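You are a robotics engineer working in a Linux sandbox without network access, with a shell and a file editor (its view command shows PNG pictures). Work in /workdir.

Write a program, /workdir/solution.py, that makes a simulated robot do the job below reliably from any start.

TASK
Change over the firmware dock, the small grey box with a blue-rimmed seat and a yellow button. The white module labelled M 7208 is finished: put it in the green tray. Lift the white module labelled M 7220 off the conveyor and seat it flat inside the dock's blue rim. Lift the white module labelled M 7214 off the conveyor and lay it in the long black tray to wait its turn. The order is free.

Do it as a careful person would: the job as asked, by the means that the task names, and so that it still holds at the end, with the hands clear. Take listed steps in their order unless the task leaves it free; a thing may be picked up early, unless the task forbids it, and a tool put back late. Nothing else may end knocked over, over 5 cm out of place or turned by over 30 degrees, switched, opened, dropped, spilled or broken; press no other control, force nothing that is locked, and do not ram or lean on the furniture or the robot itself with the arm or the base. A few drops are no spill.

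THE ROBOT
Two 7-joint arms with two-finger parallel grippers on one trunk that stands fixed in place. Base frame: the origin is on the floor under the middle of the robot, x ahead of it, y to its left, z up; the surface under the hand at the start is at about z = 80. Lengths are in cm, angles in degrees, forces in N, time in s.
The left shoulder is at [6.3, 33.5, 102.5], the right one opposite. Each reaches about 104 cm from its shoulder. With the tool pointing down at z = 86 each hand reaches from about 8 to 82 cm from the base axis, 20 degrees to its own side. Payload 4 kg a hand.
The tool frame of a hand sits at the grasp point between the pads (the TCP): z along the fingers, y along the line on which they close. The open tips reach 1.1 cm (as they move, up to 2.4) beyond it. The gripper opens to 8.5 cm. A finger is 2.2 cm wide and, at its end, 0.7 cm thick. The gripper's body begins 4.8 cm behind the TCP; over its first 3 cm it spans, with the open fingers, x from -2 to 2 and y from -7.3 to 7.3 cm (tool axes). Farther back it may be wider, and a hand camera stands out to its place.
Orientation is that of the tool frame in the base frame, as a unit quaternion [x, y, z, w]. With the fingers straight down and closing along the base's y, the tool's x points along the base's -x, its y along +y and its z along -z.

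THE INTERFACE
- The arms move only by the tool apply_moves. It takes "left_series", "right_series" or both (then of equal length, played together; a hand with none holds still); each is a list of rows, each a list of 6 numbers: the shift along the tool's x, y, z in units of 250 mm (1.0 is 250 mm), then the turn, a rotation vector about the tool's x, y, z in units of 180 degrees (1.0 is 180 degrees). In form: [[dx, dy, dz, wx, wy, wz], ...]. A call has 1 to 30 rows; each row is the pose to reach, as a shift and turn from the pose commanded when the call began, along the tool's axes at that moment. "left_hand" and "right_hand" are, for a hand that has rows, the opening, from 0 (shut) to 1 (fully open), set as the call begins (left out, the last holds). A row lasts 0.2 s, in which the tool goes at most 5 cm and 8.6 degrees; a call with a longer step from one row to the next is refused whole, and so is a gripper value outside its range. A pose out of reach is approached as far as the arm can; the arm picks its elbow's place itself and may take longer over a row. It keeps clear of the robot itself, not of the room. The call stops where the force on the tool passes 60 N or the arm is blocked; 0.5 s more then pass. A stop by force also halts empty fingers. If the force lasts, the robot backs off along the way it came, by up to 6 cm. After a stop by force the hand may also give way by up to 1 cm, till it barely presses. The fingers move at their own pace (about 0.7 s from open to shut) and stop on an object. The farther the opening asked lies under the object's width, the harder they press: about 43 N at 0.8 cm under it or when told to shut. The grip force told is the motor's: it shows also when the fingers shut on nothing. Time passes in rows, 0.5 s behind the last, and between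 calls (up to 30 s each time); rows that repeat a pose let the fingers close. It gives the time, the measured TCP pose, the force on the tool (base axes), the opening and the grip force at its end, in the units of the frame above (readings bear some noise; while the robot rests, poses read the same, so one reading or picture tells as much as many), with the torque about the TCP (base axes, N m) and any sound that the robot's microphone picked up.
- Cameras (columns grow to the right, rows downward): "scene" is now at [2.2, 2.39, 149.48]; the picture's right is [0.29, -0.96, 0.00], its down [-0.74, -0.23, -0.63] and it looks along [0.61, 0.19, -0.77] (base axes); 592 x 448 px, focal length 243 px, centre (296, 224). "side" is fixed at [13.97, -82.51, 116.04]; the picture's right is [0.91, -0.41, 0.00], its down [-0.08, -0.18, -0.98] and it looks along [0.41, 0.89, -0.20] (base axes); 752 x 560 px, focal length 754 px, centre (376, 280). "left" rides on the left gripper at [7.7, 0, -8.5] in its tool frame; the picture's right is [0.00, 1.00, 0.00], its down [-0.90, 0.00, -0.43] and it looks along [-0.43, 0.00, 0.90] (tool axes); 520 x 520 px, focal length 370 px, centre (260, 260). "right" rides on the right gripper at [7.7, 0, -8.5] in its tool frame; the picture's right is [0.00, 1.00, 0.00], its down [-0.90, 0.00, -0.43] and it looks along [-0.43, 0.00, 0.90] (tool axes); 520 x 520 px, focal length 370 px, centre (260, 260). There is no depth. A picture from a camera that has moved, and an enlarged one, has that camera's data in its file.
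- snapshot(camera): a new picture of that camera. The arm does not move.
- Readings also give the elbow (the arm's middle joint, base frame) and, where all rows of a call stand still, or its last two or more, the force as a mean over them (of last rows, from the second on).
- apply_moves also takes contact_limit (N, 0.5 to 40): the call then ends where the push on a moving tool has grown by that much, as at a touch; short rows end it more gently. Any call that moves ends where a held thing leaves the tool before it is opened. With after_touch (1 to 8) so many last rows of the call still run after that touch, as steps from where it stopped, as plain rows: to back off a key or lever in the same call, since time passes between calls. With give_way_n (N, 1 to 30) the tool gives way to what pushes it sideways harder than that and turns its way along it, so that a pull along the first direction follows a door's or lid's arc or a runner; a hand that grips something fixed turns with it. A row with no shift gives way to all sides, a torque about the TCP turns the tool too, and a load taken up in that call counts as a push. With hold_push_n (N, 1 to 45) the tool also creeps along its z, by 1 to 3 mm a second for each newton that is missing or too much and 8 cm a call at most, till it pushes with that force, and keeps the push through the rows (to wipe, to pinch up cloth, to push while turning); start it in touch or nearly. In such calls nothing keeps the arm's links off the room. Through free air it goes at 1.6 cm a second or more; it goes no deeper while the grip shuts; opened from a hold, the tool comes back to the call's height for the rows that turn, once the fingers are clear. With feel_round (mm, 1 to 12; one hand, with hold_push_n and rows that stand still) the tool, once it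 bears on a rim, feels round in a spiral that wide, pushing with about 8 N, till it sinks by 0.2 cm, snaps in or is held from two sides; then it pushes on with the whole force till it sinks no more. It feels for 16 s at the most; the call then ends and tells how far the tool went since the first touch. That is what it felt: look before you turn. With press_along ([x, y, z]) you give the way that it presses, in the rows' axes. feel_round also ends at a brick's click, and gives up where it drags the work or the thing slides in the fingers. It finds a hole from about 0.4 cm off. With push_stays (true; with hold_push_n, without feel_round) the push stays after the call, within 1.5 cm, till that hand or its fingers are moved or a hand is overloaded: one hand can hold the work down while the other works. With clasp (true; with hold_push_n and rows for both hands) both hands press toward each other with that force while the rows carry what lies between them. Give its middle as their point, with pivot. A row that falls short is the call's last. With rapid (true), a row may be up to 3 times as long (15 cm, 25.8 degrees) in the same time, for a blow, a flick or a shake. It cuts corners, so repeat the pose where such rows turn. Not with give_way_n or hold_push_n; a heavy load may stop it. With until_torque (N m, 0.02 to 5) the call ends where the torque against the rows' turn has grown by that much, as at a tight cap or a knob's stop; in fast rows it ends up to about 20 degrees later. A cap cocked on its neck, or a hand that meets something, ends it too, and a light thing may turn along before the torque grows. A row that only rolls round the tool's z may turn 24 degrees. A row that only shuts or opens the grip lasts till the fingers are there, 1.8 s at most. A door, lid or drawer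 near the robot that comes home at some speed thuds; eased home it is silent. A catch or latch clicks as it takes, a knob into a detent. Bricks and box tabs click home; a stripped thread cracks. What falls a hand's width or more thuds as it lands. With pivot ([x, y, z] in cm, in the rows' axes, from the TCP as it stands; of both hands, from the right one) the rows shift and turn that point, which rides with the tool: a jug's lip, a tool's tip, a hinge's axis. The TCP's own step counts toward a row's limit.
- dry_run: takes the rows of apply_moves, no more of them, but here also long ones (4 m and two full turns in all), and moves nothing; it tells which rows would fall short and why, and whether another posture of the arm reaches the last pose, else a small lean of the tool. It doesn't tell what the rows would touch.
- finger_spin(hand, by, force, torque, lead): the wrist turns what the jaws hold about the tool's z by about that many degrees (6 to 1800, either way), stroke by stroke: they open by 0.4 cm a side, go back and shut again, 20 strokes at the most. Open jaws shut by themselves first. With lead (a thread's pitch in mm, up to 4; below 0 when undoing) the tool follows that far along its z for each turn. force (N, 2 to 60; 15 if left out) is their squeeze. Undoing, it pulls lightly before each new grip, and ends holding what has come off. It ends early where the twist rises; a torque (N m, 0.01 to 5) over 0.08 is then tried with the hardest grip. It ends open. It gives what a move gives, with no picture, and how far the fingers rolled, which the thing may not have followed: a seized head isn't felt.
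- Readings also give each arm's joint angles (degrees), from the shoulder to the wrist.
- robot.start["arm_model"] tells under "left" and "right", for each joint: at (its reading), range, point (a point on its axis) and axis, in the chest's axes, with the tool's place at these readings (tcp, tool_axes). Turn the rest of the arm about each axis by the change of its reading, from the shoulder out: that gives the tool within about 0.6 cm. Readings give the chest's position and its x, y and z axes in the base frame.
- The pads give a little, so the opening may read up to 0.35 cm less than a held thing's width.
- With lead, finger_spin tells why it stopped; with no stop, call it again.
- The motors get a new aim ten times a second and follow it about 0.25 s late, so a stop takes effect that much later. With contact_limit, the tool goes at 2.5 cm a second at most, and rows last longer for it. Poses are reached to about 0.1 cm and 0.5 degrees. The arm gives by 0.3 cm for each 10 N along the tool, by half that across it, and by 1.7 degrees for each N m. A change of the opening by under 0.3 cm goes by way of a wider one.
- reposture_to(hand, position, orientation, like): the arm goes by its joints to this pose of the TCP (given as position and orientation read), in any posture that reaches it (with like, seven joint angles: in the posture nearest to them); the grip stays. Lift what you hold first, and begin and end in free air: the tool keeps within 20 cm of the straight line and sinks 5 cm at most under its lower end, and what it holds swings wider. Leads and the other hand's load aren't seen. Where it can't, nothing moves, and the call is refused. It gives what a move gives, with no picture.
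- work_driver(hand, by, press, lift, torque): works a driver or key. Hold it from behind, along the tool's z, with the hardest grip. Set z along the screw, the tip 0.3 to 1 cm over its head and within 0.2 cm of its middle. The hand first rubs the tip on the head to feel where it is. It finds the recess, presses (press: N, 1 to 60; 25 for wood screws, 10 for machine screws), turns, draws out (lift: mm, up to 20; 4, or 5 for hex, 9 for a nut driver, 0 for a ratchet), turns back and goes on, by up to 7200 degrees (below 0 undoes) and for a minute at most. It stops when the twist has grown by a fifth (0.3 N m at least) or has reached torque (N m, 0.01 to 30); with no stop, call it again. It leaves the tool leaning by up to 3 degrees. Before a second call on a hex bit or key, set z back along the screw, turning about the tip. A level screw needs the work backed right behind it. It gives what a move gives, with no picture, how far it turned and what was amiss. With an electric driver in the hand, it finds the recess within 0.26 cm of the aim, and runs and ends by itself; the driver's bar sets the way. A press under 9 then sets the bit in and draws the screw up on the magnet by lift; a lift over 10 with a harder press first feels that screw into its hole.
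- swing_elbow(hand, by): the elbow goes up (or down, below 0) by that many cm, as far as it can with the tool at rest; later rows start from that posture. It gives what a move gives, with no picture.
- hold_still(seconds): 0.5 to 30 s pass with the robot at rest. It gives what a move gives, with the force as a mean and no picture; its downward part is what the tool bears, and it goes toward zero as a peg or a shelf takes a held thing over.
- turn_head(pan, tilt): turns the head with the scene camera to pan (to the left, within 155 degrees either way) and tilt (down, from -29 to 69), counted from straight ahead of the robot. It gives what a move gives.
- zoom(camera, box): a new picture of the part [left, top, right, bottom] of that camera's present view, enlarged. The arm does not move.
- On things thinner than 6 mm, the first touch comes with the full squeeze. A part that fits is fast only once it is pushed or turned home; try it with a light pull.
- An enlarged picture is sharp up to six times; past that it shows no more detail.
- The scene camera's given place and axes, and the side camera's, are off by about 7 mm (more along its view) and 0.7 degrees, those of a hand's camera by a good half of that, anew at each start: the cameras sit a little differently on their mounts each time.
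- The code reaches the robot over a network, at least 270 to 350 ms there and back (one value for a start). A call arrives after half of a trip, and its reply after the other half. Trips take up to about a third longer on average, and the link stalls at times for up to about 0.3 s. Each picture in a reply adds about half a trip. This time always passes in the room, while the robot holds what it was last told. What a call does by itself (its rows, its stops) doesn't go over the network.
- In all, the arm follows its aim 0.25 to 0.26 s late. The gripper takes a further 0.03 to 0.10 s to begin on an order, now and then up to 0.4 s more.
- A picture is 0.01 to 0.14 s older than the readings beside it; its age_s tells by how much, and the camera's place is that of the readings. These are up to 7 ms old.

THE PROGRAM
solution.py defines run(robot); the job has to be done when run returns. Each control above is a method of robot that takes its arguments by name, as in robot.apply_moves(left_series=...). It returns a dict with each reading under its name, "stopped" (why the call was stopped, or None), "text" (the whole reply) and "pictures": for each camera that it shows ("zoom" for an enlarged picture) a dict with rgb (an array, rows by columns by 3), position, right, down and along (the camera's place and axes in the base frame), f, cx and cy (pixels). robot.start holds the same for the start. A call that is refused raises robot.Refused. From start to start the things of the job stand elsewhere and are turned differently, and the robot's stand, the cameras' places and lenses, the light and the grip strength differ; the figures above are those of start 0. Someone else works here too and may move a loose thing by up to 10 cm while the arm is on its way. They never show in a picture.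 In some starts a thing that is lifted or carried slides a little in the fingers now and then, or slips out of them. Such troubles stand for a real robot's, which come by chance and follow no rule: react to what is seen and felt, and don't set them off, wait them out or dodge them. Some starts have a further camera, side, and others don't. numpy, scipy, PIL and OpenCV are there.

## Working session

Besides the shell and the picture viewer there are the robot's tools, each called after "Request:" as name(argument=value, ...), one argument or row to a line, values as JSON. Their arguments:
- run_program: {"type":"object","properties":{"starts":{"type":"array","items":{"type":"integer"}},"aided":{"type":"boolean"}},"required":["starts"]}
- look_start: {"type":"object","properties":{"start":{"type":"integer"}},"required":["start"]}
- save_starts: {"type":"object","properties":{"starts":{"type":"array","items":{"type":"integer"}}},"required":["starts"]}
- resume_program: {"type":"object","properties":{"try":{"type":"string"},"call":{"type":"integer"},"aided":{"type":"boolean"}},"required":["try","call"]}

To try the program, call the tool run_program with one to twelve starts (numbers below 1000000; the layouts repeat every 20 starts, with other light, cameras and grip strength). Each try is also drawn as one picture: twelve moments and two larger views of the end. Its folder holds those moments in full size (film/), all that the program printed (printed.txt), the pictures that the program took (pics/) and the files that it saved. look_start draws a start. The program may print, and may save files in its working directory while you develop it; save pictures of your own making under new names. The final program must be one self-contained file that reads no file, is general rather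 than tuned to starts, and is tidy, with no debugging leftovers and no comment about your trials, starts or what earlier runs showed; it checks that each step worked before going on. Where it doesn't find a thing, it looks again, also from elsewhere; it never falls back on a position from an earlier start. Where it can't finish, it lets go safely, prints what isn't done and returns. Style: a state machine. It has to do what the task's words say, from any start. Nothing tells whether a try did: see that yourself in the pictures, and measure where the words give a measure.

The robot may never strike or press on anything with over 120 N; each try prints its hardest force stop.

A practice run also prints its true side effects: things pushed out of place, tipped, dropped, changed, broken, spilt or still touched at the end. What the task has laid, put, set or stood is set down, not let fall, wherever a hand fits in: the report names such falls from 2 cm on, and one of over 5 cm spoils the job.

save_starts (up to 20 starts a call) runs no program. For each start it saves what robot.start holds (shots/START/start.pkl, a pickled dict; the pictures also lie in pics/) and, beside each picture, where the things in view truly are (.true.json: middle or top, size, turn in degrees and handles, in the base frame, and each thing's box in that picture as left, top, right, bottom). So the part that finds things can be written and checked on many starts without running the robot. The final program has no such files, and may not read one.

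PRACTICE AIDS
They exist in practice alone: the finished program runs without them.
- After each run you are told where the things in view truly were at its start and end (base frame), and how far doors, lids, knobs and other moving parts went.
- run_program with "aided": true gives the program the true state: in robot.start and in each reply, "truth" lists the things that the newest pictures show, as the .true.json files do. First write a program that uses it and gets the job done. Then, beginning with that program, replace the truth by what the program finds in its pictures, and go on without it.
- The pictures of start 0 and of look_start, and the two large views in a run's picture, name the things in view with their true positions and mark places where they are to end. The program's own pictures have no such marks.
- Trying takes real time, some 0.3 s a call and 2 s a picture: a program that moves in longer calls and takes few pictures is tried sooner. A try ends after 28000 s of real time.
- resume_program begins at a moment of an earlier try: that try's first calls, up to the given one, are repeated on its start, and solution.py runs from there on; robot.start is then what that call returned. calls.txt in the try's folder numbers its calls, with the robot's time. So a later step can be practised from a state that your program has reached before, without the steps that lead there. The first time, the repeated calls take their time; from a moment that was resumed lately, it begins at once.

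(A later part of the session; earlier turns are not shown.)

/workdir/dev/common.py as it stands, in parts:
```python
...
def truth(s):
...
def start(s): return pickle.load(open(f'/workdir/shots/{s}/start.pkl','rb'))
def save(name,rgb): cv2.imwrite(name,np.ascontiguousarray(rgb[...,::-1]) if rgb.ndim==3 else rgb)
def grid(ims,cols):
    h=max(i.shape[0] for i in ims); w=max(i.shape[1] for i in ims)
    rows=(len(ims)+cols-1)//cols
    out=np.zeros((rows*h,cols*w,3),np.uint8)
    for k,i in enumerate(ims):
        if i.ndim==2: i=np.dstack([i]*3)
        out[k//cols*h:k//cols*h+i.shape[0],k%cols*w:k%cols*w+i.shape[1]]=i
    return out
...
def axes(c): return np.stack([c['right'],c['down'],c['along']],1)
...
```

View /workdir/view/a.png

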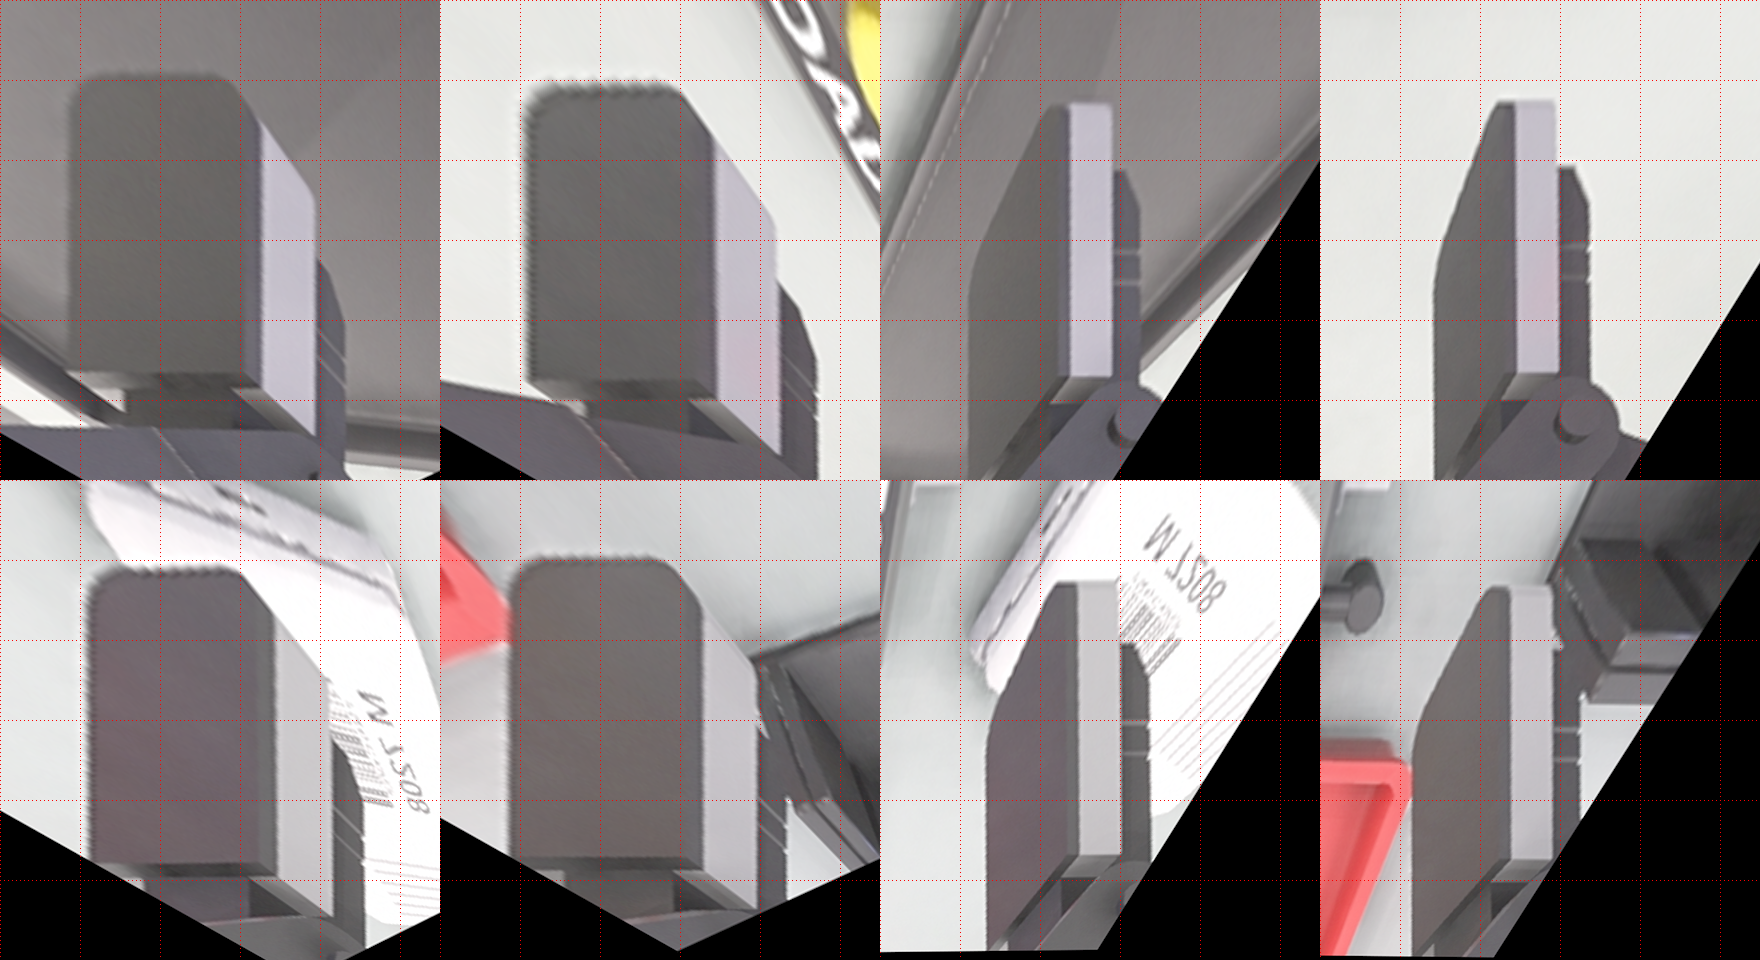

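```bash
cd /workdir; python3 -c "
import sys; sys.path.insert(0,'dev')
from common import *
np.set_printoptions(precision=4,suppress=True,linewidth=200)
P=[]
for s in range(0,20,2):
    d=start(s)
    for h in('left','right'):
        c=d['pictures'][h]; m=d['arm_model'][h]
        C=np.array(d['chest axes']).T; p=np.array(d['chest position'])+C@np.array(m['tcp']); R=C@np.array(m['tool_axes']).T
        print(s,h[0],c['along'],d[h+'_orientation'],R[:,2],'cam in model tool',R.T@(c['position']-p),'read-model',np.array(d[h+'_position'])-p)
o=pickle.load(open('runs/003_start0/out.pkl','rb'))
a=np.radians(25.55); A=np.array([[0,1.,0],[-np.cos(a),0,-np.sin(a)],[-np.sin(a),0,np.cos(a)]]).T
for i in (2,3,4,5,6,7,8,9,11,13,15,18,20):
    c=o[i]; R=axes(c)@A.T; p=c['position']-R@[7.7,0,-8.5]
    print(i,p,Rot.from_matrix(R@np.diag([1,-1,-1])).as_euler('ZXY',degrees=True),c['read']['right_position'])
"

```

```text
0 l [ 0.4325  0.0004 -0.9016] [0.0, 1.0, 0.0, 0.0] [ 0.0001  0.0001 -1.    ] cam in model tool [ 7.6921  0.0539 -8.4708] read-model [-0.0229  0.0069 -0.01  ]
0 r [ 0.4321  0.     -0.9018] [0.0, 1.0, 0.0, 0.0] [ 0.  0. -1.] cam in model tool [ 7.6778  0.0334 -8.51  ] read-model [-0.0278  0.0072  0.02  ]
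2 l [ 0.4307 -0.0009 -0.9025] [0.0, 1.0, 0.0, 0.0] [ 0.0004 -0.0003 -1.    ] cam in model tool [ 7.7613 -0.067  -8.4531] read-model [-0.0147 -0.0021 -0.01  ]
2 r [ 0.4305 -0.0006 -0.9027] [0.0, 1.0, 0.0, 0.0] [ 0.0001 -0.     -1.    ] cam in model tool [ 7.7473  0.0051 -8.5308] read-model [-0.0181 -0.011   0.    ]
4 l [ 0.4314 -0.0009 -0.9022] [0.0, 1.0, -0.001, 0.001] [ 0.0012 -0.0009 -1.    ] cam in model tool [ 7.7737  0.0523 -8.4694] read-model [-0.0239  0.0183  0.02  ]
4 r [ 0.4303 -0.0001 -0.9026] [0.0, 1.0, 0.0, 0.0] [ 0.0001  0.0002 -1.    ] cam in model tool [ 7.7361  0.0773 -8.5208] read-model [-0.0269  0.0287  0.02  ]
6 l [ 0.4305  0.0002 -0.9026] [0.0, 1.0, 0.0, 0.0] [-0.     -0.0001 -1.    ] cam in model tool [ 7.6528  0.0149 -8.46  ] read-model [-0.0328  0.0188 -0.02  ]
6 r [ 0.4304  0.0001 -0.9026] [0.0, 1.0, 0.0, 0.0] [ 0.0001 -0.     -1.    ] cam in model tool [ 7.6555 -0.0046 -8.5008] read-model [-0.0064  0.0285  0.    ]
8 l [ 0.4308 -0.0006 -0.9024] [0.0, 1.0, 0.0, 0.0] [-0.0001  0.0001 -1.    ] cam in model tool [ 7.5853 -0.0669 -8.4792] read-model [-0.0245  0.006   0.01  ]
8 r [ 0.4311 -0.0003 -0.9023] [0.0, 1.0, 0.0, 0.0] [ 0.      0.0001 -1.    ] cam in model tool [ 7.7085 -0.0849 -8.55  ] read-model [-0.0085 -0.0326  0.01  ]
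10 l [ 0.4306 -0.0004 -0.9026] [0.0, 1.0, 0.0, 0.0] [ 0.0001 -0.0001 -1.    ] cam in model tool [ 7.6229  0.0326 -8.4708] read-model [ 0.0063 -0.0235  0.01  ]
10 r [ 0.4305 -0.0002 -0.9025] [0.0, 1.0, 0.0, 0.0] [ 0.0001  0.0002 -1.    ] cam in model tool [ 7.6478 -0.0047 -8.4908] read-model [0.0014 0.0174 0.    ]
12 l [ 0.4312 -0.0012 -0.9022] [0.0, 1.0, 0.0, 0.0] [-0.0001  0.     -1.    ] cam in model tool [ 7.7436 -0.0161 -8.4492] read-model [ 0.0073 -0.023  -0.01  ]
12 r [ 0.4315 -0.0008 -0.9021] [0.0, 1.0, 0.0, 0.0] [ 0.0001  0.0001 -1.    ] cam in model tool [ 7.7154  0.0335 -8.4908] read-model [ 0.0238 -0.0135 -0.02  ]
14 l [ 0.4313 -0.0005 -0.9022] [0.0, 1.0, 0.0, 0.0] [-0.     -0.0001 -1.    ] cam in model tool [ 7.6621  0.0533 -8.5   ] read-model [ 0.0079 -0.0128  0.02  ]
14 r [ 0.4311 -0.0004 -0.9023] [0.0, 1.0, 0.0, 0.0] [-0.0001  0.     -1.    ] cam in model tool [ 7.6478  0.0238 -8.5192] read-model [ 0.0131 -0.0031  0.02  ]
16 l [ 0.4301 -0.0013 -0.9028] [0.0, 1.0, 0.0, 0.0] [ 0.  0. -1.] cam in model tool [ 7.78 -0.01 -8.47] read-model [ 0.01 -0.02  0.02]
16 r [ 0.4309 -0.0011 -0.9024] [0.0, 1.0, 0.001, 0.001] [ 0.0011  0.001  -1.    ] cam in model tool [ 7.7306  0.0362 -8.5485] read-model [ 0.01 -0.01 -0.01]
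18 l [ 0.4309  0.0006 -0.9023] [0.0, 1.0, 0.0, 0.001] [ 0.001  -0.0009 -1.    ] cam in model tool [ 7.6615  0.0539 -8.4577] read-model [ 0.01 -0.01  0.02]
18 r [ 0.4308  0.0015 -0.9025] [0.0, 1.0, 0.0, 0.0] [ 0.0008  0.0008 -1.    ] cam in model tool [ 7.6332  0.0045 -8.5261] read-model [ 0.    0.   -0.01]
2 [ 54.8837 -25.3442  96.4559] [170.3059   0.1027   0.1139] [54.83, -25.39, 96.45]
3 [ 55.0552 -25.1536  96.6534] [90.0899 -0.224  -0.0456] [54.94, -25.18, 96.64]
4 [ 55.2921 -25.5546  96.7662] [-0.27    0.0589  0.1209] [55.26, -25.55, 96.76]
5 [ 54.9619 -25.7047  96.6281] [-89.6499   0.5996  -0.1682] [54.91, -25.76, 96.64]
6 [ 55.0971 -20.3341  95.7166] [-89.7706  -0.1026 -25.2633] [55.05, -20.39, 95.76]
7 [ 49.1198 -25.4321  95.1037] [ -0.1249   0.3206 -30.1441] [49.04, -25.47, 95.15]
8 [ 55.0617 -33.2772  91.4467] [ 90.      -0.3599 -45.1356] [54.99, -33.33, 91.46]
9 [ 54.9652 -30.0453  90.0471] [ 90.1116   0.129  -20.0185] [54.92, -30.1, 90.05]
11 [ 54.8867 -25.4053  85.6184] [90.0213 -0.1612 -0.1637] [54.84, -25.41, 85.61]
13 [ 54.9411 -25.4227  85.6852] [90.0495 -0.2994 -0.1841] [54.89, -25.45, 85.68]
15 [ 55.1405 -25.45    96.4901] [90.0851  0.2752  0.0001] [55.05, -25.55, 96.44]
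18 [ 55.13   -25.5081  85.9534] [ 89.8216   0.0069 -44.8311] [55.07, -25.53, 85.9]
20 [ 55.0582 -25.4089  96.5466] [ 90.2296  -0.0044 -45.1772] [54.99, -25.45, 96.55]
```

```bash
cd /workdir; mkdir -p src; cat > src/a_head.py <<'E'
"""Change over the firmware dock.

M 7208 goes into the green tray, M 7220 into the dock's seat (bar code toward the end that
the rim's arrow marks) and M 7214 into the long black tray.

The head camera finds things roughly; the hand cameras, calibrated on their own fingers,
measure them and read the labels. A small planner picks the hand and the lean of each
grasp, and sets a module down on the bench for a new grip where one grip cannot do both
ends of the trip. The state machine is the class Changeover at the end of the file.

Lengths are in cm, angles in degrees; a pose is a 4 x 4 matrix in the base frame.
"""
import itertools
from collections import Counter, namedtuple

import cv2
import numpy as np
from scipy.ndimage import map_coordinates
from scipy.optimize import least_squares
from scipy.spatial.transform import Rotation

GOALS = {"7208": "green tray", "7220": "dock", "7214": "black tray"}

# Sizes of the things. A module's x runs from its label to its vents; the dock's x runs from
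# the end marked for the bar code to the yellow button.
BENCH_Z = 80.0
BELT_Z = BENCH_Z + 10.0
MODULE = np.array([5.0, 3.1, 1.5])      # half sizes
FACE_Z = 1.55                           # the print, over a module's middle
YELLOW_BUTTON = (9.0, -1.5)             # in the dock's frame

Holder = namedtuple("Holder", "inner outer floor rim foot")
HOLDERS = {                             # half sizes inside and outside, then heights
    "dock": Holder((5.4, 3.5), (6.6, 4.7), BENCH_Z + 2.5, BENCH_Z + 3.5, BENCH_Z + 2.5),
    "green tray": Holder((6.75, 7.0), (7.25, 7.5), BENCH_Z + 0.4, BENCH_Z + 2.5, BENCH_Z),
    "black tray": Holder((14.0, 6.25), (14.5, 6.75), BENCH_Z + 0.4, BENCH_Z + 2.2, BENCH_Z),
}

# The bench that the dock is bolted to, as boxes in the dock's frame:
# x from, x to, y from, y to, height over the bench.
BENCH_TOP = (-125.0, 60.0, -35.5, 36.0)
BELT = (-51.0, -15.5, 7.5, 50.0)
FURNITURE = {
    "belt": (-53.5, -12.0, 6.5, 70.0, 10.0),
    "conveyor end": (-53.8, -11.7, 6.2, 8.0, 11.9),
    "belt stop": (-51.0, -15.5, 8.0, 10.2, 11.2),
    "left rail": (-53.8, -50.7, 6.5, 70.0, 11.6),
    "right rail": (-15.8, -11.7, 6.5, 70.0, 11.6),
    "tensioner": (-12.0, -9.7, 6.2, 15.0, 9.0),
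    "sensor": (-15.8, -11.0, 16.0, 20.5, 14.6),
    "reflector": (-53.5, -50.7, 15.0, 21.0, 15.2),
    "bridge": (-75.0, -5.0, 50.0, 80.0, 26.0),
    "panel": (-83.5, -56.0, -5.5, 14.0, 10.5),
    "panel display": (-73.5, -57.0, 9.0, 16.0, 12.5),
    "printer": (-70.0, -57.5, 17.0, 38.0, 13.5),
    "scale": (-104.0, -85.0, -6.0, 17.0, 3.0),
    "dock body": (-7.3, 11.3, -6.2, 6.8, 2.5),
    "dock buttons": (7.7, 10.3, -2.8, 3.8, 4.0),
    "board rack": (-6.0, 12.0, 11.0, 38.0, 12.0),
    "reject tray": (13.0, 29.0, -5.0, 19.0, 2.6),
    "test box": (29.5, 70.0, -1.5, 16.0, 9.0),
}

# The arms and hands.
OPEN_WIDTH = 8.5
WRIST_LENGTH = 30.95                    # wrist to TCP
UPPER_ARM, FOREARM = 42.1, 31.4
REACH = (28.0, 71.5)                    # usable shoulder-to-wrist distance
CAMERA_PLACE, CAMERA_TILT = (7.7, 0.0, -8.5), 25.53


# ---------------------------------------------------------------------------- geometry

def wrap(angle):
    return (angle + 180.0) % 360.0 - 180.0


def pose(position=(0.0, 0.0, 0.0), rotation=np.eye(3)):
    """A pose, or a stack of poses, from positions and rotation matrices."""
    position = np.asarray(position, float)
    shape = np.broadcast_shapes(position.shape[:-1], rotation.shape[:-2])
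    result = np.zeros(shape + (4, 4))
    result[..., :3, :3], result[..., :3, 3], result[..., 3, 3] = rotation, position, 1.0
    return result


def turn(order, *angles):
    angles = np.stack(np.broadcast_arrays(*angles), -1)
    return Rotation.from_euler(order, angles, degrees=True).as_matrix()


def level(x, y, z, yaw=0.0):
    return pose(np.stack(np.broadcast_arrays(x, y, z), -1), turn("ZXY", yaw, 0.0, 0.0))


def nudge(change):
    """The pose of a shift and a rotation vector, given as six numbers."""
    return pose(change[:3], Rotation.from_rotvec(change[3:], degrees=True).as_matrix())


def raised(poses, height):
    return pose((0.0, 0.0, height)) @ poses


def transform(poses, points):
    return points @ np.swapaxes(poses[..., :3, :3], -1, -2) + poses[..., None, :3, 3]


def yaw_of(poses):
    return np.degrees(np.arctan2(poses[..., 1, 0], poses[..., 0, 0]))


def tilt_of(frame):
    return np.degrees(np.arccos(np.clip(frame[2, 2], -1.0, 1.0)))


def gap(a, b):
    """Distance and angle between two poses."""
    angle = Rotation.from_matrix(a[:3, :3].T @ b[:3, :3]).magnitude()
    return np.linalg.norm(a[:3, 3] - b[:3, 3]), np.degrees(angle)


def corners(low, high):
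    return np.array(list(itertools.product(*zip(low, high))), float)


def combinations(*values):
    """Every combination of the values, as one array for each argument."""
    return [grid.ravel() for grid in np.meshgrid(*map(np.asarray, values), indexing="ij")]


E
cat > src/b_vision.py <<'E'
# ------------------------------------------------------------------------------ vision

class View:
    """A picture together with its camera."""

    def __init__(self, picture, camera=None):
        self.picture = picture
        self.rgb = np.asarray(picture["rgb"], np.float32)
        self.grey = self.rgb.mean(axis=2)
        axes = np.column_stack([picture[key] for key in ("right", "down", "along")])
        self.camera = pose(picture["position"], axes) if camera is None else camera
        self.lens = np.array([[picture["f"], 0.0, picture["cx"] - 0.5],
                              [0.0, picture["f"], picture["cy"] - 0.5], [0.0, 0.0, 1.0]])
        self.clear = np.ones(self.grey.shape, np.float32)

    def project(self, points, camera=None):
        camera = self.camera if camera is None else camera
        rays = transform(np.linalg.inv(camera), points) @ self.lens.T
        return rays[..., :2] / np.maximum(rays[..., 2:], 0.5)

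    def hide(self, points):
        """Marks what the convex body round these points covers as not to be trusted."""
        pixels = np.clip(self.project(points), -2e4, 2e4).astype(np.int32)
        cv2.fillConvexPoly(self.clear, cv2.convexHull(pixels), 0.0)

    def homography(self, plane, canvas):
        """Maps the pixels of a canvas, laid on the plane, to those of the picture."""
        return self.lens @ (np.linalg.inv(self.camera) @ plane)[:3, [0, 1, 3]] @ canvas.to_plane

    def rectify(self, image, plane, canvas):
        depth = (np.linalg.inv(self.camera) @ plane)[2, 3]
        excess = canvas.step * self.lens[0, 0] / max(depth, 1.0)
        if excess > 1.2:
            image = cv2.GaussianBlur(image, (0, 0), min(0.4 * excess, 5.0))
        return cv2.warpPerspective(image, self.homography(plane, canvas), canvas.size,
                                   flags=cv2.INTER_LINEAR | cv2.WARP_INVERSE_MAP)


class Canvas:
    """A grid of pixels on a plane, centred on its origin and seen from above."""

    def __init__(self, half_x, half_y, step):
        columns, rows = int(round(half_x / step)), int(round(half_y / step))
        self.step, self.size = step, (2 * columns + 1, 2 * rows + 1)
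        self.to_plane = np.array([[step, 0.0, -columns * step], [0.0, -step, rows * step],
                                  [0.0, 0.0, 1.0]])
        self.x, self.y = np.meshgrid(np.arange(-columns, columns + 1) * step,
                                     np.arange(rows, -rows - 1, -1) * step)

    def rectangle(self, half_x, half_y, x=0.0, y=0.0):
        along = np.clip((half_x - abs(self.x - x)) / self.step + 0.5, 0.0, 1.0)
        across = np.clip((half_y - abs(self.y - y)) / self.step + 0.5, 0.0, 1.0)
        return (along * across).astype(np.float32)

    def blur(self, image, sigma):
        return cv2.GaussianBlur(image, (0, 0), sigma / self.step)


def sample(image, pixels):
    return map_coordinates(image, [pixels[..., 1], pixels[..., 0]], order=1, mode="constant")


def correlate(image, kernel, yaw):
    """Slides the square kernel, turned by yaw, over the image."""
    size = kernel.shape[0]
    rotation = cv2.getRotationMatrix2D(((size - 1) / 2, (size - 1) / 2), float(yaw), 1.0)
    return cv2.filter2D(image, -1, cv2.warpAffine(kernel, rotation, (size, size)),
                        borderType=cv2.BORDER_CONSTANT)


def peaks(score_at, yaws, plane, canvas, count=1):
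    """The best-scoring poses on a plane, at least 4 cm apart, with their scores."""
    best = np.full(canvas.x.shape, -np.inf)
    best_yaw = np.zeros(canvas.x.shape)
    for yaw in yaws:
        score = score_at(yaw)
        best_yaw[score > best] = yaw
        best = np.maximum(best, score)
    found = []
    for _ in range(count):
        at = np.unravel_index(np.argmax(best), best.shape)
        found.append((plane @ level(canvas.x[at], canvas.y[at], 0.0, best_yaw[at]), best[at]))
        best[np.hypot(canvas.x - canvas.x[at], canvas.y - canvas.y[at]) < 4.0] = -np.inf
    return found


def edge(start, end, bright, count):
    """Points on a straight edge, each with a neighbour along it and one on its bright side."""
    points = np.linspace(start, end, count)
    along = np.subtract(end, start) / np.linalg.norm(np.subtract(end, start))
    return np.stack([points, points + 0.05 * along, points + 0.05 * np.asarray(bright)])


def edge_normals(pixels):
    along = pixels[1] - pixels[0]
    normals = along[:, ::-1] * (1.0, -1.0) / np.linalg.norm(along, axis=1, keepdims=True)
    return normals * np.sign(np.sum(normals * (pixels[2] - pixels[0]), axis=1, keepdims=True))


def fit_edges(view, image, pixels_at, start, spread, searches, contrast):
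    """Fits parameters so that the edges pixels_at(parameters) lie on the image's edges.

    Returns the parameters, which edge points are in sight and which were found."""
    image = cv2.GaussianBlur(image, (0, 0), 0.8)
    clear = cv2.erode(view.clear, np.ones((5, 5)), borderValue=0)
    x = np.array(start, float)
    for search in searches:
        pixels = pixels_at(x)
        normals = edge_normals(pixels)
        offsets = np.arange(-search, search + 0.1, 0.25)
        lines = pixels[0][:, None] + offsets[:, None] * normals[:, None]
        rise = sample(image, lines + normals[:, None]) - sample(image, lines - normals[:, None])
        rise *= sample(clear, lines) > 0.99
        pick = np.argmax(rise * np.exp(-0.5 * (offsets / search) ** 2), axis=1)
        weights = np.maximum(rise, 0.0) ** 2 * (abs(offsets - offsets[pick, None]) <= 1.5)
        targets = np.einsum("nk,nkd->nd", weights, lines) / (weights.sum(1)[:, None] + 1e-9)
        strong = rise[np.arange(len(pick)), pick] > contrast

        def misses(parameters):
            return np.sum((pixels_at(parameters)[0] - targets) * normals, axis=1)

        def residuals(parameters):
            scaled = misses(parameters)[strong] / max(0.7, search / 5.0)
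            return np.r_[np.sign(scaled) * np.sqrt(np.log1p(scaled ** 2)),
                         parameters / spread]

        x = least_squares(residuals, x, max_nfev=30).x
    in_sight = sample(clear, pixels_at(x)[0]) > 0.99
    return x, in_sight, in_sight & strong & (abs(misses(x)) < 2.0)


def nominal_mount():
    sine, cosine = np.sin(np.radians(CAMERA_TILT)), np.cos(np.radians(CAMERA_TILT))
    return pose(CAMERA_PLACE, np.array([[0.0, -cosine, -sine], [1.0, 0.0, 0.0],
                                        [0.0, -sine, cosine]]))


def calibrate_mount(picture, width):
    """How a hand camera really sits, from the pads of its open fingers.

    Returns the correction to the camera's pose and the share of pad edges that it explains."""
    view = View(picture, nominal_mount())
    edges = []
    for side in (-1.0, 1.0):
        face, near, far = (side * (width / 2 + depth) for depth in (0.0, 0.17, 0.7))
        edges += [edge((1.1, near, -2.5), (1.1, near, 0.5), (0, side, 0), 12),
                  edge((1.1, far, -2.5), (1.1, far, -0.4), (0, -side, 0), 10),
                  edge((1.1, near + side * 0.1, -2.68), (1.1, far - side * 0.1, -2.68), (0, 0, 1), 5),
                  edge((-1.1, face, -2.4), (-1.1, face, 0.5), (-1, 0, 0), 12),
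                  edge((-0.6, face, 1.06), (0.6, face, 1.06), (0, 0, 1), 12)]
    edges = np.concatenate(edges, axis=1)
    image = 16.0 * np.sqrt(view.grey)
    smooth = cv2.GaussianBlur(image, (0, 0), 1.5)
    normals = edge_normals(view.project(edges))
    shifts = np.column_stack(combinations(*[np.arange(-1.7, 1.71, 0.1)] * 3))
    pixels = view.project(edges[0], view.camera @ pose(shifts))
    rise = sample(smooth, pixels + 2.5 * normals) - sample(smooth, pixels - 2.5 * normals)
    shift = shifts[np.argmax(np.tanh(rise / 25.0).sum(axis=1))]
    change, _, found = fit_edges(view, image, lambda x: view.project(edges, view.camera @ nudge(x)),
                                 np.r_[shift, 0, 0, 0], np.repeat([0.6, 0.25], 3), (4, 3, 2), 6.0)
    return nudge(change), found.mean()


def colour_evidence(view, name):
    """An image that is near 1 where the picture has the holder's colour and near 0 elsewhere."""
    red, green, blue = np.moveaxis(view.rgb, 2, 0)
    if name == "dock":
        return np.clip((blue - red - 12.0) / 45.0, 0.0, 1.0) * (green > (red + blue) / 2 - 6.0)
    if name == "green tray":
        return np.clip((green - np.maximum(red, blue) - 10.0) / 35.0, 0.0, 1.0)
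    bench = np.percentile(view.grey[view.clear > 0], 70) if view.clear.any() else 255.0
    colourless = np.ptp(view.rgb, axis=2) < 35.0
    return np.clip((0.75 * max(bench, 150.0) - view.grey) / (0.3 * max(bench, 150.0)), 0, 1) * colourless


def find_dock(view, plane, half_size):
    """The blue rim with a yellow button beside it; None if there is none."""
    holder = HOLDERS["dock"]
    canvas, patch = Canvas(*half_size, 0.4), Canvas(12.0, 12.0, 0.4)
    plane = raised(plane, holder.rim - plane[2, 3])
    blue = view.rectify(colour_evidence(view, "dock"), plane, canvas)
    yellow = np.clip((view.rgb[..., :2].min(axis=2) - view.rgb[..., 2] - 30.0) / 60.0, 0.0, 1.0)
    yellow = cv2.dilate(view.rectify(yellow, plane, canvas), np.ones((3, 3)))
    outer = patch.rectangle(*holder.outer)
    ring = outer - patch.rectangle(*holder.inner)
    others = patch.rectangle(*np.add(holder.outer, 2.5)) - patch.rectangle(*np.add(holder.outer, 1.0))
    others += patch.rectangle(3.5, 1.6)
    button = patch.rectangle(0.8, 0.8, *YELLOW_BUTTON)
    rim = ring / ring.sum() - others / others.sum()

    def score_at(yaw):
        return correlate(blue, rim, yaw) * (0.3 + 0.7 * correlate(yellow, button / button.sum(), yaw))

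    (found, score), = peaks(score_at, np.arange(0, 360, 6), plane, canvas)
    return raised(found, -holder.rim) if score > 0.2 else None


def find_tray(view, name, plane, half_size):
    """The best match for a tray of known size, of which a part may be hidden; or None."""
    holder = HOLDERS[name]
    canvas, patch = Canvas(*half_size, 0.4), Canvas(19.0, 19.0, 0.4)
    height = (holder.rim + holder.foot) / 2
    plane = raised(plane, height - plane[2, 3])
    evidence = view.rectify((2.0 * colour_evidence(view, name) - 1.0) * view.clear, plane, canvas)
    inside = patch.rectangle(*holder.outer)
    border = patch.rectangle(*np.add(holder.outer, 2.0)) - inside
    tray, bench = np.maximum(evidence, 0.0), np.maximum(-evidence, 0.0)

    def score_at(yaw):
        return (correlate(tray, inside - 0.7 * border, yaw) - correlate(bench, inside, yaw)) / inside.sum()

    (found, score), = peaks(score_at, np.arange(0, 180, 3), plane, canvas)
    return raised(found, -height) if score > 0.15 else None


def fit_holder(view, name, guess, play):
    """Refines a holder's pose, known to about `play` cm, on its outline.

    Returns the pose, the length of outline in sight and the share of it that was found."""
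    holder = HOLDERS[name]
    eye = (np.linalg.inv(guess) @ view.camera)[:3, 3]
    edges = []
    for axis, side in itertools.product((0, 1), (-1.0, 1.0)):
        out, along = side * np.eye(3)[axis], np.eye(3)[1 - axis]
        middle = out * holder.outer[axis]
        middle[2] = holder.foot if eye @ out > holder.outer[axis] else holder.rim
        half = holder.outer[1 - axis] - 1.0
        edges.append(edge(middle - half * along, middle + half * along, -out, int(4 * half)))
    edges = np.concatenate(edges, axis=1)

    def moved(x):
        return guess @ level(x[0], x[1], 0.0, x[2])

    search = play * view.lens[0, 0] / np.linalg.norm(eye - (0.0, 0.0, holder.rim))
    change, in_sight, found = fit_edges(
        view, colour_evidence(view, name), lambda x: view.project(transform(moved(x), edges)),
        np.zeros(3), np.array([play, play, 5.0 * play]), np.geomspace(max(search, 3.0), 3.0, 4), 0.15)
    return moved(change), 0.5 * in_sight.sum(), found.sum() / max(in_sight.sum(), 1)


class Face:
    """The print on a module's top: finds it in a picture, measures its pose and reads it."""

    NUMBER = (-1.24, -0.71, 0.525)      # left of the last two digits, and their pitch
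    FINE = Canvas(4.6, 2.6, 0.025)

    def __init__(self):
        fine = self.FINE
        common = 0.27 * fine.rectangle(1.95, 0.175, -1.8, 1.235)        # RADIO MODULE
        common += 0.40 * fine.rectangle(1.57, 0.44, -1.8, 0.18)         # bar code
        common += 0.20 * fine.rectangle(1.16, 0.11, -1.8, -0.42)        # its digits
        common += sum(0.30 * fine.rectangle(0.08, 1.7, 1.82 + 0.45 * k) for k in range(6))
        common += self.glyph("M", -2.99, 0.33)
        self.prints = {label: common + sum(self.glyph(digit, -2.055 + 0.525 * k, 0.23)
                                           for k, digit in enumerate(label)) for label in GOALS}
        self.blank = np.mean(list(self.prints.values()), axis=0)

    def glyph(self, character, x, half_width):
        sheet = np.zeros((200, 200), np.uint8)
        cv2.putText(sheet, character, (30, 160), cv2.FONT_HERSHEY_SIMPLEX, 5.0, 255, 20)
        left, top, width, height = cv2.boundingRect(sheet)
        cell = self.FINE.rectangle(half_width, 0.325, x, -1.165) > 0.5
        shape = (cell.any(axis=0).sum(), cell.any(axis=1).sum())
        image = np.zeros(cell.shape, np.float32)
        image[cell] = cv2.resize(sheet[top:top + height, left:left + width], shape,
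                                 interpolation=cv2.INTER_AREA).ravel() * (0.75 / 255)
        return image

    def template(self, canvas, sigma, image=None):
        image = self.FINE.blur(self.blank if image is None else image, sigma)
        return cv2.warpPerspective(image, np.linalg.inv(self.FINE.to_plane) @ canvas.to_plane,
                                   canvas.size, flags=cv2.INTER_LINEAR | cv2.WARP_INVERSE_MAP)

    @staticmethod
    def ink(view, plane, canvas):
        """How much darker than its white surroundings each spot is, and where it is white."""
        grey = view.rectify(view.grey, plane, canvas)
        size = 2 * int(0.65 / canvas.step) + 1
        white = cv2.morphologyEx(grey, cv2.MORPH_CLOSE,
                                 cv2.getStructuringElement(cv2.MORPH_ELLIPSE, (size, size)))
        bright = np.clip((white - 110.0) / 40.0, 0.0, 1.0)
        return bright * (1.0 - grey / np.maximum(white, 1.0)), bright

    def candidates(self, view, plane, half_size, yaws, count):
        """Rough poses of faces that lie in the plane."""
        canvas, patch = Canvas(half_size[0] + 5.5, half_size[1] + 5.5, 0.125), Canvas(5.4, 5.4, 0.125)
        ink, bright = self.ink(view, plane, canvas)
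        ink = canvas.blur(ink + 0.1 * (1.0 - bright), 0.2)
        area = patch.rectangle(4.4, 2.4)
        area /= area.sum()
        template = self.template(patch, 0.2)
        template = area * (template - np.sum(area * template))
        template /= np.sqrt(np.sum(template ** 2 / np.maximum(area, 1e-9)))

        def score_at(yaw):
            variance = correlate(ink ** 2, area, yaw) - correlate(ink, area, yaw) ** 2
            return correlate(ink, template, yaw) / np.sqrt(np.maximum(variance, 0.0) + 4e-4)

        return [face for face, score in peaks(score_at, yaws, plane, canvas, count) if score > 0.4]

    def fit(self, view, face, spread):
        """Refines a face's pose; spread tells how far it may shift and turn in its own axes.

        Returns the pose and the correlation with the print."""
        start, match = face, 0.0
        for sigma, step in ((0.3, 0.1), (0.16, 0.08), (0.1, 0.05)):
            canvas, patch = Canvas(6.5, 4.5, step), Canvas(4.4, 2.2, 1.5 * step)
            ink, bright = self.ink(view, face, canvas)
            ink = canvas.blur(ink, sigma)
            points = np.dstack([patch.x, patch.y, 0.0 * patch.x]).reshape(-1, 3)
            to_canvas = np.linalg.inv(view.homography(face, canvas))

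            def read(image, change):
                pixels = view.project(transform(face @ nudge(change), points))
                return sample(image, cv2.perspectiveTransform(pixels[None], to_canvas)[0])

            usable = read(canvas.blur(bright, 0.2), np.zeros(6)) > 0.9
            if usable.mean() < 0.55:
                return face, 0.0
            weights = np.where(points[:, 0] > 1.0, 2.0, 1.0)[usable]

            def normalised(values):
                values = values[usable] * weights
                return (values - values.mean()) / (np.linalg.norm(values - values.mean()) + 1e-6)

            template = normalised(self.template(patch, sigma).ravel())

            def residuals(change):
                total = np.linalg.inv(start) @ face @ nudge(change)
                total = np.r_[total[:3, 3], Rotation.from_matrix(total[:3, :3]).as_rotvec(degrees=True)]
                return np.r_[normalised(read(ink, change)) - template, 0.03 * total / spread]

            change = least_squares(residuals, np.zeros(6), x_scale=np.repeat([0.1, 1.0], 3),
                                   max_nfev=15, ftol=1e-4).x
            match = float(normalised(read(ink, change)) @ template)
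            face = face @ nudge(change)
        return face, match

    def read(self, view, face):
        """The label that the digits match clearly best, or None."""
        canvas = Canvas(0.85, 0.52, 0.025)
        digits = level(-0.74, -1.165, 0.0)
        grey = canvas.blur(view.rectify(view.grey, face @ digits, canvas), 0.03)
        shifted = Canvas(0.58, 0.4, 0.025)
        shifted.to_plane[:2, 2] += digits[:2, 3]
        scores = {label: max(cv2.matchTemplate(-grey, self.template(shifted, sigma, image),
                                               cv2.TM_CCOEFF_NORMED).max() for sigma in (0.04, 0.07))
                  for label, image in self.prints.items()}
        best, second = sorted(scores, key=scores.get, reverse=True)[:2]
        self.last_scores = scores
        return best if scores[best] > 0.6 and scores[best] - scores[second] > 0.08 else None

    def find(self, view, module, half_size, yaws, spread, count=1):
        """Modules near the given pose, as (pose, label or None), the best match first."""
        found = []
        for face in self.candidates(view, module @ pose((0.0, 0.0, FACE_Z)), half_size, yaws, count):
            face, match = self.fit(view, face, np.array(spread))
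            self.last_match = match
            if match > 0.7:
                found.append((match, face @ pose((0.0, 0.0, -FACE_Z)), self.read(view, face)))
        return [entry[1:] for entry in sorted(found, key=lambda entry: -entry[0])]


E
cat src/a_head.py src/b_vision.py > dev/vis.py
cat > dev/t_fing.py <<'E'
import sys,time; sys.path.insert(0,'dev')
import common as C, pickle
from vis import *
np.set_printoptions(precision=2,suppress=True,linewidth=200)
X=pickle.load(open('dev/ba.pkl','rb'))
def six(T): return np.r_[T[:3,3],Rotation.from_matrix(T[:3,:3]).as_rotvec(degrees=True)]
tcp=np.linalg.inv(nominal_mount())@[0,0,0,1]; far=np.linalg.inv(nominal_mount())@[0,0,10,1]
for s in (0,7):
    o=pickle.load(open(f'runs/003_start{s}/out.pkl','rb')); B=nudge(np.r_[X[s][:3],np.degrees(X[s][3:6])]); print('BA',six(B))
    for i in (1,2,3,4,5,7,9,23):
        t=time.time(); T,q=calibrate_mount(o[i],o[i]['read']['right_grip_width'])
        print(s,i,six(T),round(q,2),'err at tcp',(nominal_mount()@T@np.linalg.inv(B)@tcp)[:3],(nominal_mount()@T@np.linalg.inv(B)@far)[:3]-[0,0,10],round(time.time()-t,1))
for s in range(20):
    d=C.start(s)
    print(s,*[f"{six(T)} {q:.2f}" for T,q in [calibrate_mount(d['pictures'][h],d[h+'_grip_width']) for h in('left','right')]])
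E
python3 dev/t_fing.py
```

```text
BA [ 0.52 -0.15 -0.74  0.21 -0.46 -0.33]
0 1 [ 0.44 -0.1  -0.73  0.37 -0.18 -0.21] 0.94 err at tcp [-0.02 -0.03  0.01] [0.   0.02 0.01] 1.8
0 2 [ 0.45 -0.11 -0.73  0.34 -0.24 -0.19] 1.0 err at tcp [-0.03 -0.03  0.01] [-0.    0.01  0.01] 1.3
0 3 [ 0.44 -0.11 -0.73  0.35 -0.19 -0.2 ] 1.0 err at tcp [-0.03 -0.03  0.01] [-0.    0.02  0.01] 1.2
0 4 [ 0.46 -0.12 -0.73  0.29 -0.29 -0.18] 0.99 err at tcp [-0.03 -0.03  0.  ] [-0.01  0.01  0.  ] 1.1
0 5 [ 0.42 -0.14 -0.74  0.17 -0.1  -0.21] 0.82 err at tcp [-0.02 -0.03 -0.01] [-0.03  0.04 -0.01] 1.5
0 7 [ 0.49 -0.13 -0.73  0.2  -0.44 -0.15] 0.85 err at tcp [-0.03 -0.04 -0.  ] [-0.03 -0.02 -0.  ] 1.0
0 9 [ 0.42 -0.11 -0.74  0.32 -0.12 -0.23] 0.96 err at tcp [-0.02 -0.03  0.  ] [-0.    0.03  0.  ] 1.1
0 23 [ 0.44 -0.09 -0.72  0.37 -0.2  -0.15] 1.0 err at tcp [-0.04 -0.03  0.01] [-0.01  0.02  0.01] 1.1
BA [-0.19 -0.48  0.64  0.08 -0.01  0.65]
7 1 [-0.23 -0.43  0.7   0.24  0.24  0.2 ] 0.86 err at tcp [-0.05  0.04  0.05] [-0.02  0.04  0.05] 1.1
7 2 [-0.19 -0.41  0.7   0.37  0.05  0.26] 1.0 err at tcp [-0.05  0.03  0.06] [0.   0.01 0.06] 1.1
7 3 [-0.2  -0.41  0.7   0.38  0.07  0.26] 1.0 err at tcp [-0.05  0.03  0.06] [0.   0.02 0.06] 1.3
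7 4 [-0.19 -0.41  0.7   0.39  0.05  0.27] 1.0 err at tcp [-0.05  0.04  0.07] [0.01 0.02 0.07] 1.2
7 5 [-0.16 -0.41  0.7   0.39 -0.09  0.35] 0.99 err at tcp [-0.04  0.04  0.06] [0.01 0.   0.06] 1.1
7 7 [-0.19 -0.41  0.7   0.38  0.05  0.28] 1.0 err at tcp [-0.05  0.04  0.07] [0.01 0.02 0.07] 1.8
7 9 [-0.19 -0.42  0.7   0.34  0.06  0.28] 1.0 err at tcp [-0.05  0.04  0.06] [-0.    0.02  0.06] 1.2
7 23 [-0.2  -0.41  0.71  0.37  0.09  0.26] 1.0 err at tcp [-0.05  0.04  0.07] [-0.    0.02  0.07] 1.2
0 [-0.19  0.24 -0.8   0.09 -0.09 -0.42] 1.00 [ 0.45 -0.1  -0.73  0.39 -0.25 -0.16] 0.96
1 [-0.06 -0.03  0.87  0.12  0.06 -0.07] 0.98 [-0.27  0.23 -0.18  0.19  0.1   0.35] 1.00
2 [ 0.03  0.02  0.57  0.34 -0.14 -0.45] 1.00 [-0.24  0.16 -0.55  0.41 -0.19 -0.14] 0.94
3 [-0.49 -0.35 -0.62  0.22  0.08  0.5 ] 1.00 [ 0.24 -0.32 -0.04  0.14  0.12  0.08] 0.93
4 [-0.22 -0.03 -0.35  0.08 -0.13 -0.09] 0.99 [-0.39  0.02 -0.63  0.06 -0.07  0.54] 0.85
5 [-0.09  0.49 -0.97  0.08  0.24  0.39] 1.00 [-0.04 -0.34  0.3   0.29 -0.11 -0.1 ] 0.95
6 [-0.33 -0.26  0.35  0.32 -0.07  0.04] 0.96 [ 0.51 -0.06 -0.2   0.13  0.1  -0.09] 1.00
7 [-0.28  0.12 -0.31  0.25 -0.2  -0.25] 1.00 [-0.14 -0.43  0.7   0.24 -0.17  0.37] 0.86
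8 [ 0.11  0.48  0.57  0.22 -0.25 -0.63] 1.00 [-0.56 -0.1  -0.52 -0.02  0.2   0.19] 0.94
9 [ 0.02 -0.16 -0.7   0.3  -0.11 -0.18] 0.97 [ 0.21 -0.12  0.27  0.27 -0.18  0.03] 1.00
10 [-0.08 -0.45  0.97  0.05 -0.21 -0.25] 0.97 [-0.01  0.24 -0.61  0.29 -0.04  0.5 ] 0.91
11 [-0.18  0.25  0.05  0.2  -0.08  0.25] 0.99 [ 0.02 -0.22  0.11  0.28 -0.29 -0.04] 0.95
12 [ 0.   -0.08  1.17  0.08  0.14  0.07] 0.96 [ 0.18  0.32 -0.22  0.2  -0.1   0.16] 0.96
13 [ 0.46  0.22  0.23  0.07 -0.34 -0.12] 0.90 [ 0.18 -0.16 -0.22 -0.06 -0.17 -0.12] 1.00
14 [ 0.13 -0.7   0.6   0.39 -0.09 -0.08] 0.97 [ 0.5   0.07  0.79  0.39 -0.05  0.21] 0.92
15 [ 0.21  0.02 -0.2   0.16  0.01  0.12] 0.95 [ 0.1   0.1  -0.55  0.13 -0.16  0.06] 0.86
16 [-0.08 -0.    0.06  0.29  0.29  0.25] 1.00 [ 0.35 -0.02 -0.66  0.22  0.08  0.27] 0.90
17 [-0.07  0.11  0.22  0.14 -0.2  -0.26] 0.94 [-0.31 -0.36 -0.61  0.27 -0.35 -0.14] 0.90
18 [-0.08 -0.11  0.86  0.12 -0.04  0.11] 1.00 [ 0.02 -0.51 -0.22  0.42 -0.14  0.16] 0.91
19 [ 0.06 -0.06 -0.3   0.16  0.07  0.04] 0.99 [ 0.02 -0.4   0.7   0.06 -0.18  0.33] 0.85
```

```bash
cd /workdir; cat > dev/t_scene.py <<'E'
import sys,time; sys.path.insert(0,'dev')
import common as C, pickle
from vis import *
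np.set_printoptions(precision=2,suppress=True,linewidth=200)
def hide(v,dock):
    for n,(x0,x1,y0,y1,h) in FURNITURE.items():
        v.hide(transform(dock,corners((x0,y0,80+(2.5 if y0>6 and x1<-9 and x0>-55 else 0)),(x1,y1,80+h))))
    v.hide(transform(dock,corners((-125,-100,80),(60,-36,80))))
def err(T,o,per=360): 
    if T is None: return 'None'
    c=o.get('top') or o['centre']; return '(%5.2f %5.2f %5.1f)'%(T[0,3]-c[0],T[1,3]-c[1],(yaw_of(T)-o['yaw']+per/2)%per-per/2)
if __name__=='__main__':
  for s in range(20):
    d=C.start(s); T={o['name']:o for o in C.truth(s)}; t=time.time()
    v=View(d['pictures']['scene'])
    dock=find_dock(v,level(50,0,80),(35,70)); 
    d2,L,q=fit_holder(v,'dock',dock,1.0)
    o=T['firmware dock seat']; hide(v,level(*o['top'][:2],0,o['yaw']))
    msg=f"{s} dock {err(dock,o)} {err(d2,o)} {q:.2f}"
    for n,k,per in(('green tray','green pass tray',90),('black tray','black parts tray',180)):
        g=find_tray(v,n,level(42,5,80),(35,70)); g2,L,q=fit_holder(v,n,g,1.5)
        msg+=f" | {err(g,T[k],per)} {err(g2,T[k],per)} {L} {q:.2f}"
    print(msg,round(time.time()-t,1))
E
python3 dev/t_scene.py
cat > dev/t_face.py <<'E'
import sys,time; sys.path.insert(0,'dev')
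import common as C, pickle
from vis import *
np.set_printoptions(precision=2,suppress=True,linewidth=200)
F=Face()
def hv(c,M): v=View(c); v.camera=v.camera@M; return v
def show(r): return [(np.round(T[:3,3],2),round(float(yaw_of(T)),1),round(float(tilt_of(T)),1),l) for T,l in r],round(F.last_match,2),{k:round(float(x),2) for k,x in F.last_scores.items()}
FREE=(2,2,2,15,15,15); FLAT=(2,2,.1,.5,.5,15)
for s in (0,7):
    o=pickle.load(open(f'runs/003_start{s}/out.pkl','rb')); M,_=calibrate_mount(o[3],8.5)
    for i in (1,2,3,4,5,6,7,8,9,10,11,13,18):
        v=hv(o[i],M); t=time.time()
        r=F.find(v,level(54,-24,84),(10,10),np.arange(0,360,7.5),FREE); t=time.time()-t
        D,L,q=fit_holder(v,'dock',level(55.5,-26.3,0,-87),1.5)
        print(s,i,*show(r),round(t,1),'dock',D[:2,3],round(float(yaw_of(D)),1),L,round(q,2))
o=pickle.load(open(f'runs/002_start0/out.pkl','rb')); M,_=calibrate_mount(C.start(0)['pictures']['left'],8.54)
for i in (3,4,5): print(i,*show(F.find(hv(o[i],M),level(82,8,91.5),(20,18),np.arange(0,360,7.5),FREE,3)))
for i in (6,7,8):
    t=time.time(); print(i,*show(F.find(View(o[i]),level(82,8,91.5),(20,18),np.arange(0,360,7.5),FLAT,3)),time.time()-t)
C.save('view/a.png',np.vstack([(255-255*p).clip(0,255).astype(np.uint8) for p in F.prints.values()]))
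E
python3 dev/t_face.py
```

```text
0 dock (-0.60  0.30   0.0) (-0.26  0.19   0.3) 0.74 | (-0.10  0.40   1.0) (-0.39  0.14   1.7) 49.5 1.00 | ( 0.10 -0.00   0.0) (-0.15  0.05   0.2) 67.0 1.00 3.6
1 dock ( 0.60 -0.10   0.0) ( 0.98 -0.30  -0.2) 0.72 | ( 0.90  0.60   0.0) ( 0.84  0.89   0.0) 51.0 0.79 | ( 0.60 -0.00  -2.0) ( 0.97  0.09  -0.2) 60.0 1.00 3.6
2 dock ( 0.40  0.10   0.0) ( 0.95 -0.01  -0.4) 0.72 | ( 1.40  1.00   0.0) ( 1.17  0.92  -1.1) 47.0 1.00 | ( 1.10  0.40   0.0) ( 0.97  0.24   0.6) 70.0 0.95 3.0
3 dock ( 0.80 -0.70   0.0) ( 1.24 -0.98  -0.6) 0.61 | ( 1.20 -0.60   0.0) ( 0.99 -0.63   0.1) 51.0 0.75 | ( 1.50 -1.20  -0.0) ( 1.29 -0.87   0.0) 77.0 1.00 3.2
4 dock ( 0.20  1.10   0.0) ( 0.66  1.12  -0.5) 0.78 | ( 1.30  1.10   1.0) ( 0.79  1.07   0.7) 51.0 0.83 | ( 0.90  1.10   1.0) ( 0.88  1.01   0.3) 77.0 0.99 3.2
5 dock ( 0.60 -0.50   0.0) ( 1.07 -0.63  -0.8) 0.75 | ( 1.00  0.10   0.0) ( 1.33 -0.56   0.8) 51.0 0.75 | ( 0.80 -0.50  -3.0) ( 0.76 -0.78  -0.5) 65.5 1.00 3.1
6 dock ( 0.20 -0.50   0.0) ( 0.65 -0.79   0.1) 0.72 | ( 0.70  0.50   0.0) ( 0.17  0.59  -0.5) 45.5 0.71 | ( 0.60 -0.40   0.0) ( 0.64 -0.42   0.8) 66.5 1.00 3.2
7 dock (-0.60 -0.50   0.0) (-0.37 -0.63  -0.1) 0.74 | (-0.60  1.10   0.0) (-0.98  1.04   0.0) 51.0 0.75 | ( 0.30 -0.00   0.0) ( 0.02 -0.41   0.3) 77.0 0.85 3.1
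8 dock ( 0.80 -0.50   0.0) ( 1.15 -0.44  -0.8) 0.72 | ( 1.50  1.30   1.0) ( 0.99  1.37   0.1) 51.0 0.75 | ( 1.70 -0.20   0.0) ( 0.84 -0.15   0.5) 77.0 1.00 2.7
9 dock (-1.40 -0.10   0.0) (-1.13 -0.35  -0.7) 0.75 | (-0.60 -0.40  -1.0) (-0.66 -0.26  -0.3) 51.0 1.00 | (-0.30 -0.60   1.0) (-0.77 -0.47  -0.2) 74.0 1.00 2.5
10 dock (-0.20 -0.50   0.0) ( 0.14 -0.57   0.6) 0.75 | (-0.80  0.00   2.0) (-1.20 -0.17   0.6) 51.0 1.00 | (-1.60 -0.30  -1.0) (-0.78 -0.28  -0.3) 49.0 0.92 2.6
11 dock (-0.60  0.30   0.0) (-0.36  0.25  -0.1) 0.75 | (-0.60  0.70  -1.0) (-0.69  0.45   0.2) 51.0 1.00 | ( 0.00  0.40   0.0) (-0.48  0.22   0.0) 77.0 1.00 2.4
12 dock (-0.40  0.10   0.0) (-0.13 -0.06  -1.9) 0.74 | ( 1.20  1.90   1.0) ( 1.53  1.54  -0.1) 51.0 0.75 | ( 0.80  0.40  -1.0) (-0.16  0.31  -0.8) 77.0 0.62 2.6
13 dock (-1.40 -0.10   0.0) (-1.16 -0.26  -0.4) 0.74 | (-0.40  0.30  -1.0) (-0.59  0.12   0.1) 51.0 1.00 | (-1.70  0.10  -3.0) (-1.02 -0.14  -0.5) 55.0 0.88 3.0
14 dock ( 0.40  0.10   0.0) ( 0.85 -0.16  -0.2) 0.74 | ( 0.90  0.60  -1.0) ( 0.86  0.23   0.4) 51.0 0.75 | ( 1.20  0.30   0.0) ( 0.50  0.39   0.3) 77.0 0.95 3.6
15 dock ( 1.00 -0.90   0.0) ( 1.22 -0.82   0.4) 0.75 | ( 0.00 -1.00   1.0) (-0.14 -0.74   0.3) 51.0 0.75 | ( 0.00 -0.60  -3.0) ( 0.74 -0.42   1.4) 43.5 0.92 3.3
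16 dock (-0.60 -0.30   0.0) (-0.24 -0.35  -0.3) 0.74 | ( 0.00  0.00   1.0) ( 0.21 -0.06  -0.2) 51.0 0.75 | ( 0.00  0.00   0.0) (-0.26 -0.40  -0.2) 73.0 1.00 2.6
17 dock ( 0.60  0.30   0.0) ( 1.21  0.17  -0.1) 0.74 | ( 1.10  1.00   1.0) ( 0.63  1.20   0.4) 49.5 0.76 | ( 0.80  0.20   1.0) ( 1.04  0.30   0.8) 61.0 0.99 2.8
18 dock (-0.40 -0.30   0.0) (-0.14 -0.41  -0.4) 0.74 | ( 0.80  0.20  -4.0) ( 0.30  0.06  -0.7) 37.5 1.00 | (-0.10 -0.50  -1.0) (-0.05 -0.26   0.0) 77.0 1.00 2.7
19 dock ( 0.40  0.10   0.0) ( 0.54  0.01  -0.1) 0.78 | ( 0.80  0.30  -1.0) ( 0.46  0.32  -0.9) 44.0 1.00 | ( 0.60  0.20   3.0) ( 0.45  0.35   0.6) 77.0 0.99 2.5Traceback (most recent call last):
  File "/workdir/dev/t_face.py", line 15, in <module>
    print(s,i,*show(r),round(t,1),'dock',D[:2,3],round(float(yaw_of(D)),1),L,round(q,2))
               ~~~~^^^
  File "/workdir/dev/t_face.py", line 7, in show
    def show(r): return [(np.round(T[:3,3],2),round(float(yaw_of(T)),1),round(float(tilt_of(T)),1),l) for T,l in r],round(F.last_match,2),{k:round(float(x),2) for k,x in F.last_scores.items()}
                                                                                                                                                                          ^^^^^^^^^^^^^
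AttributeError: 'Face' object has no attribute 'last_scores'
```

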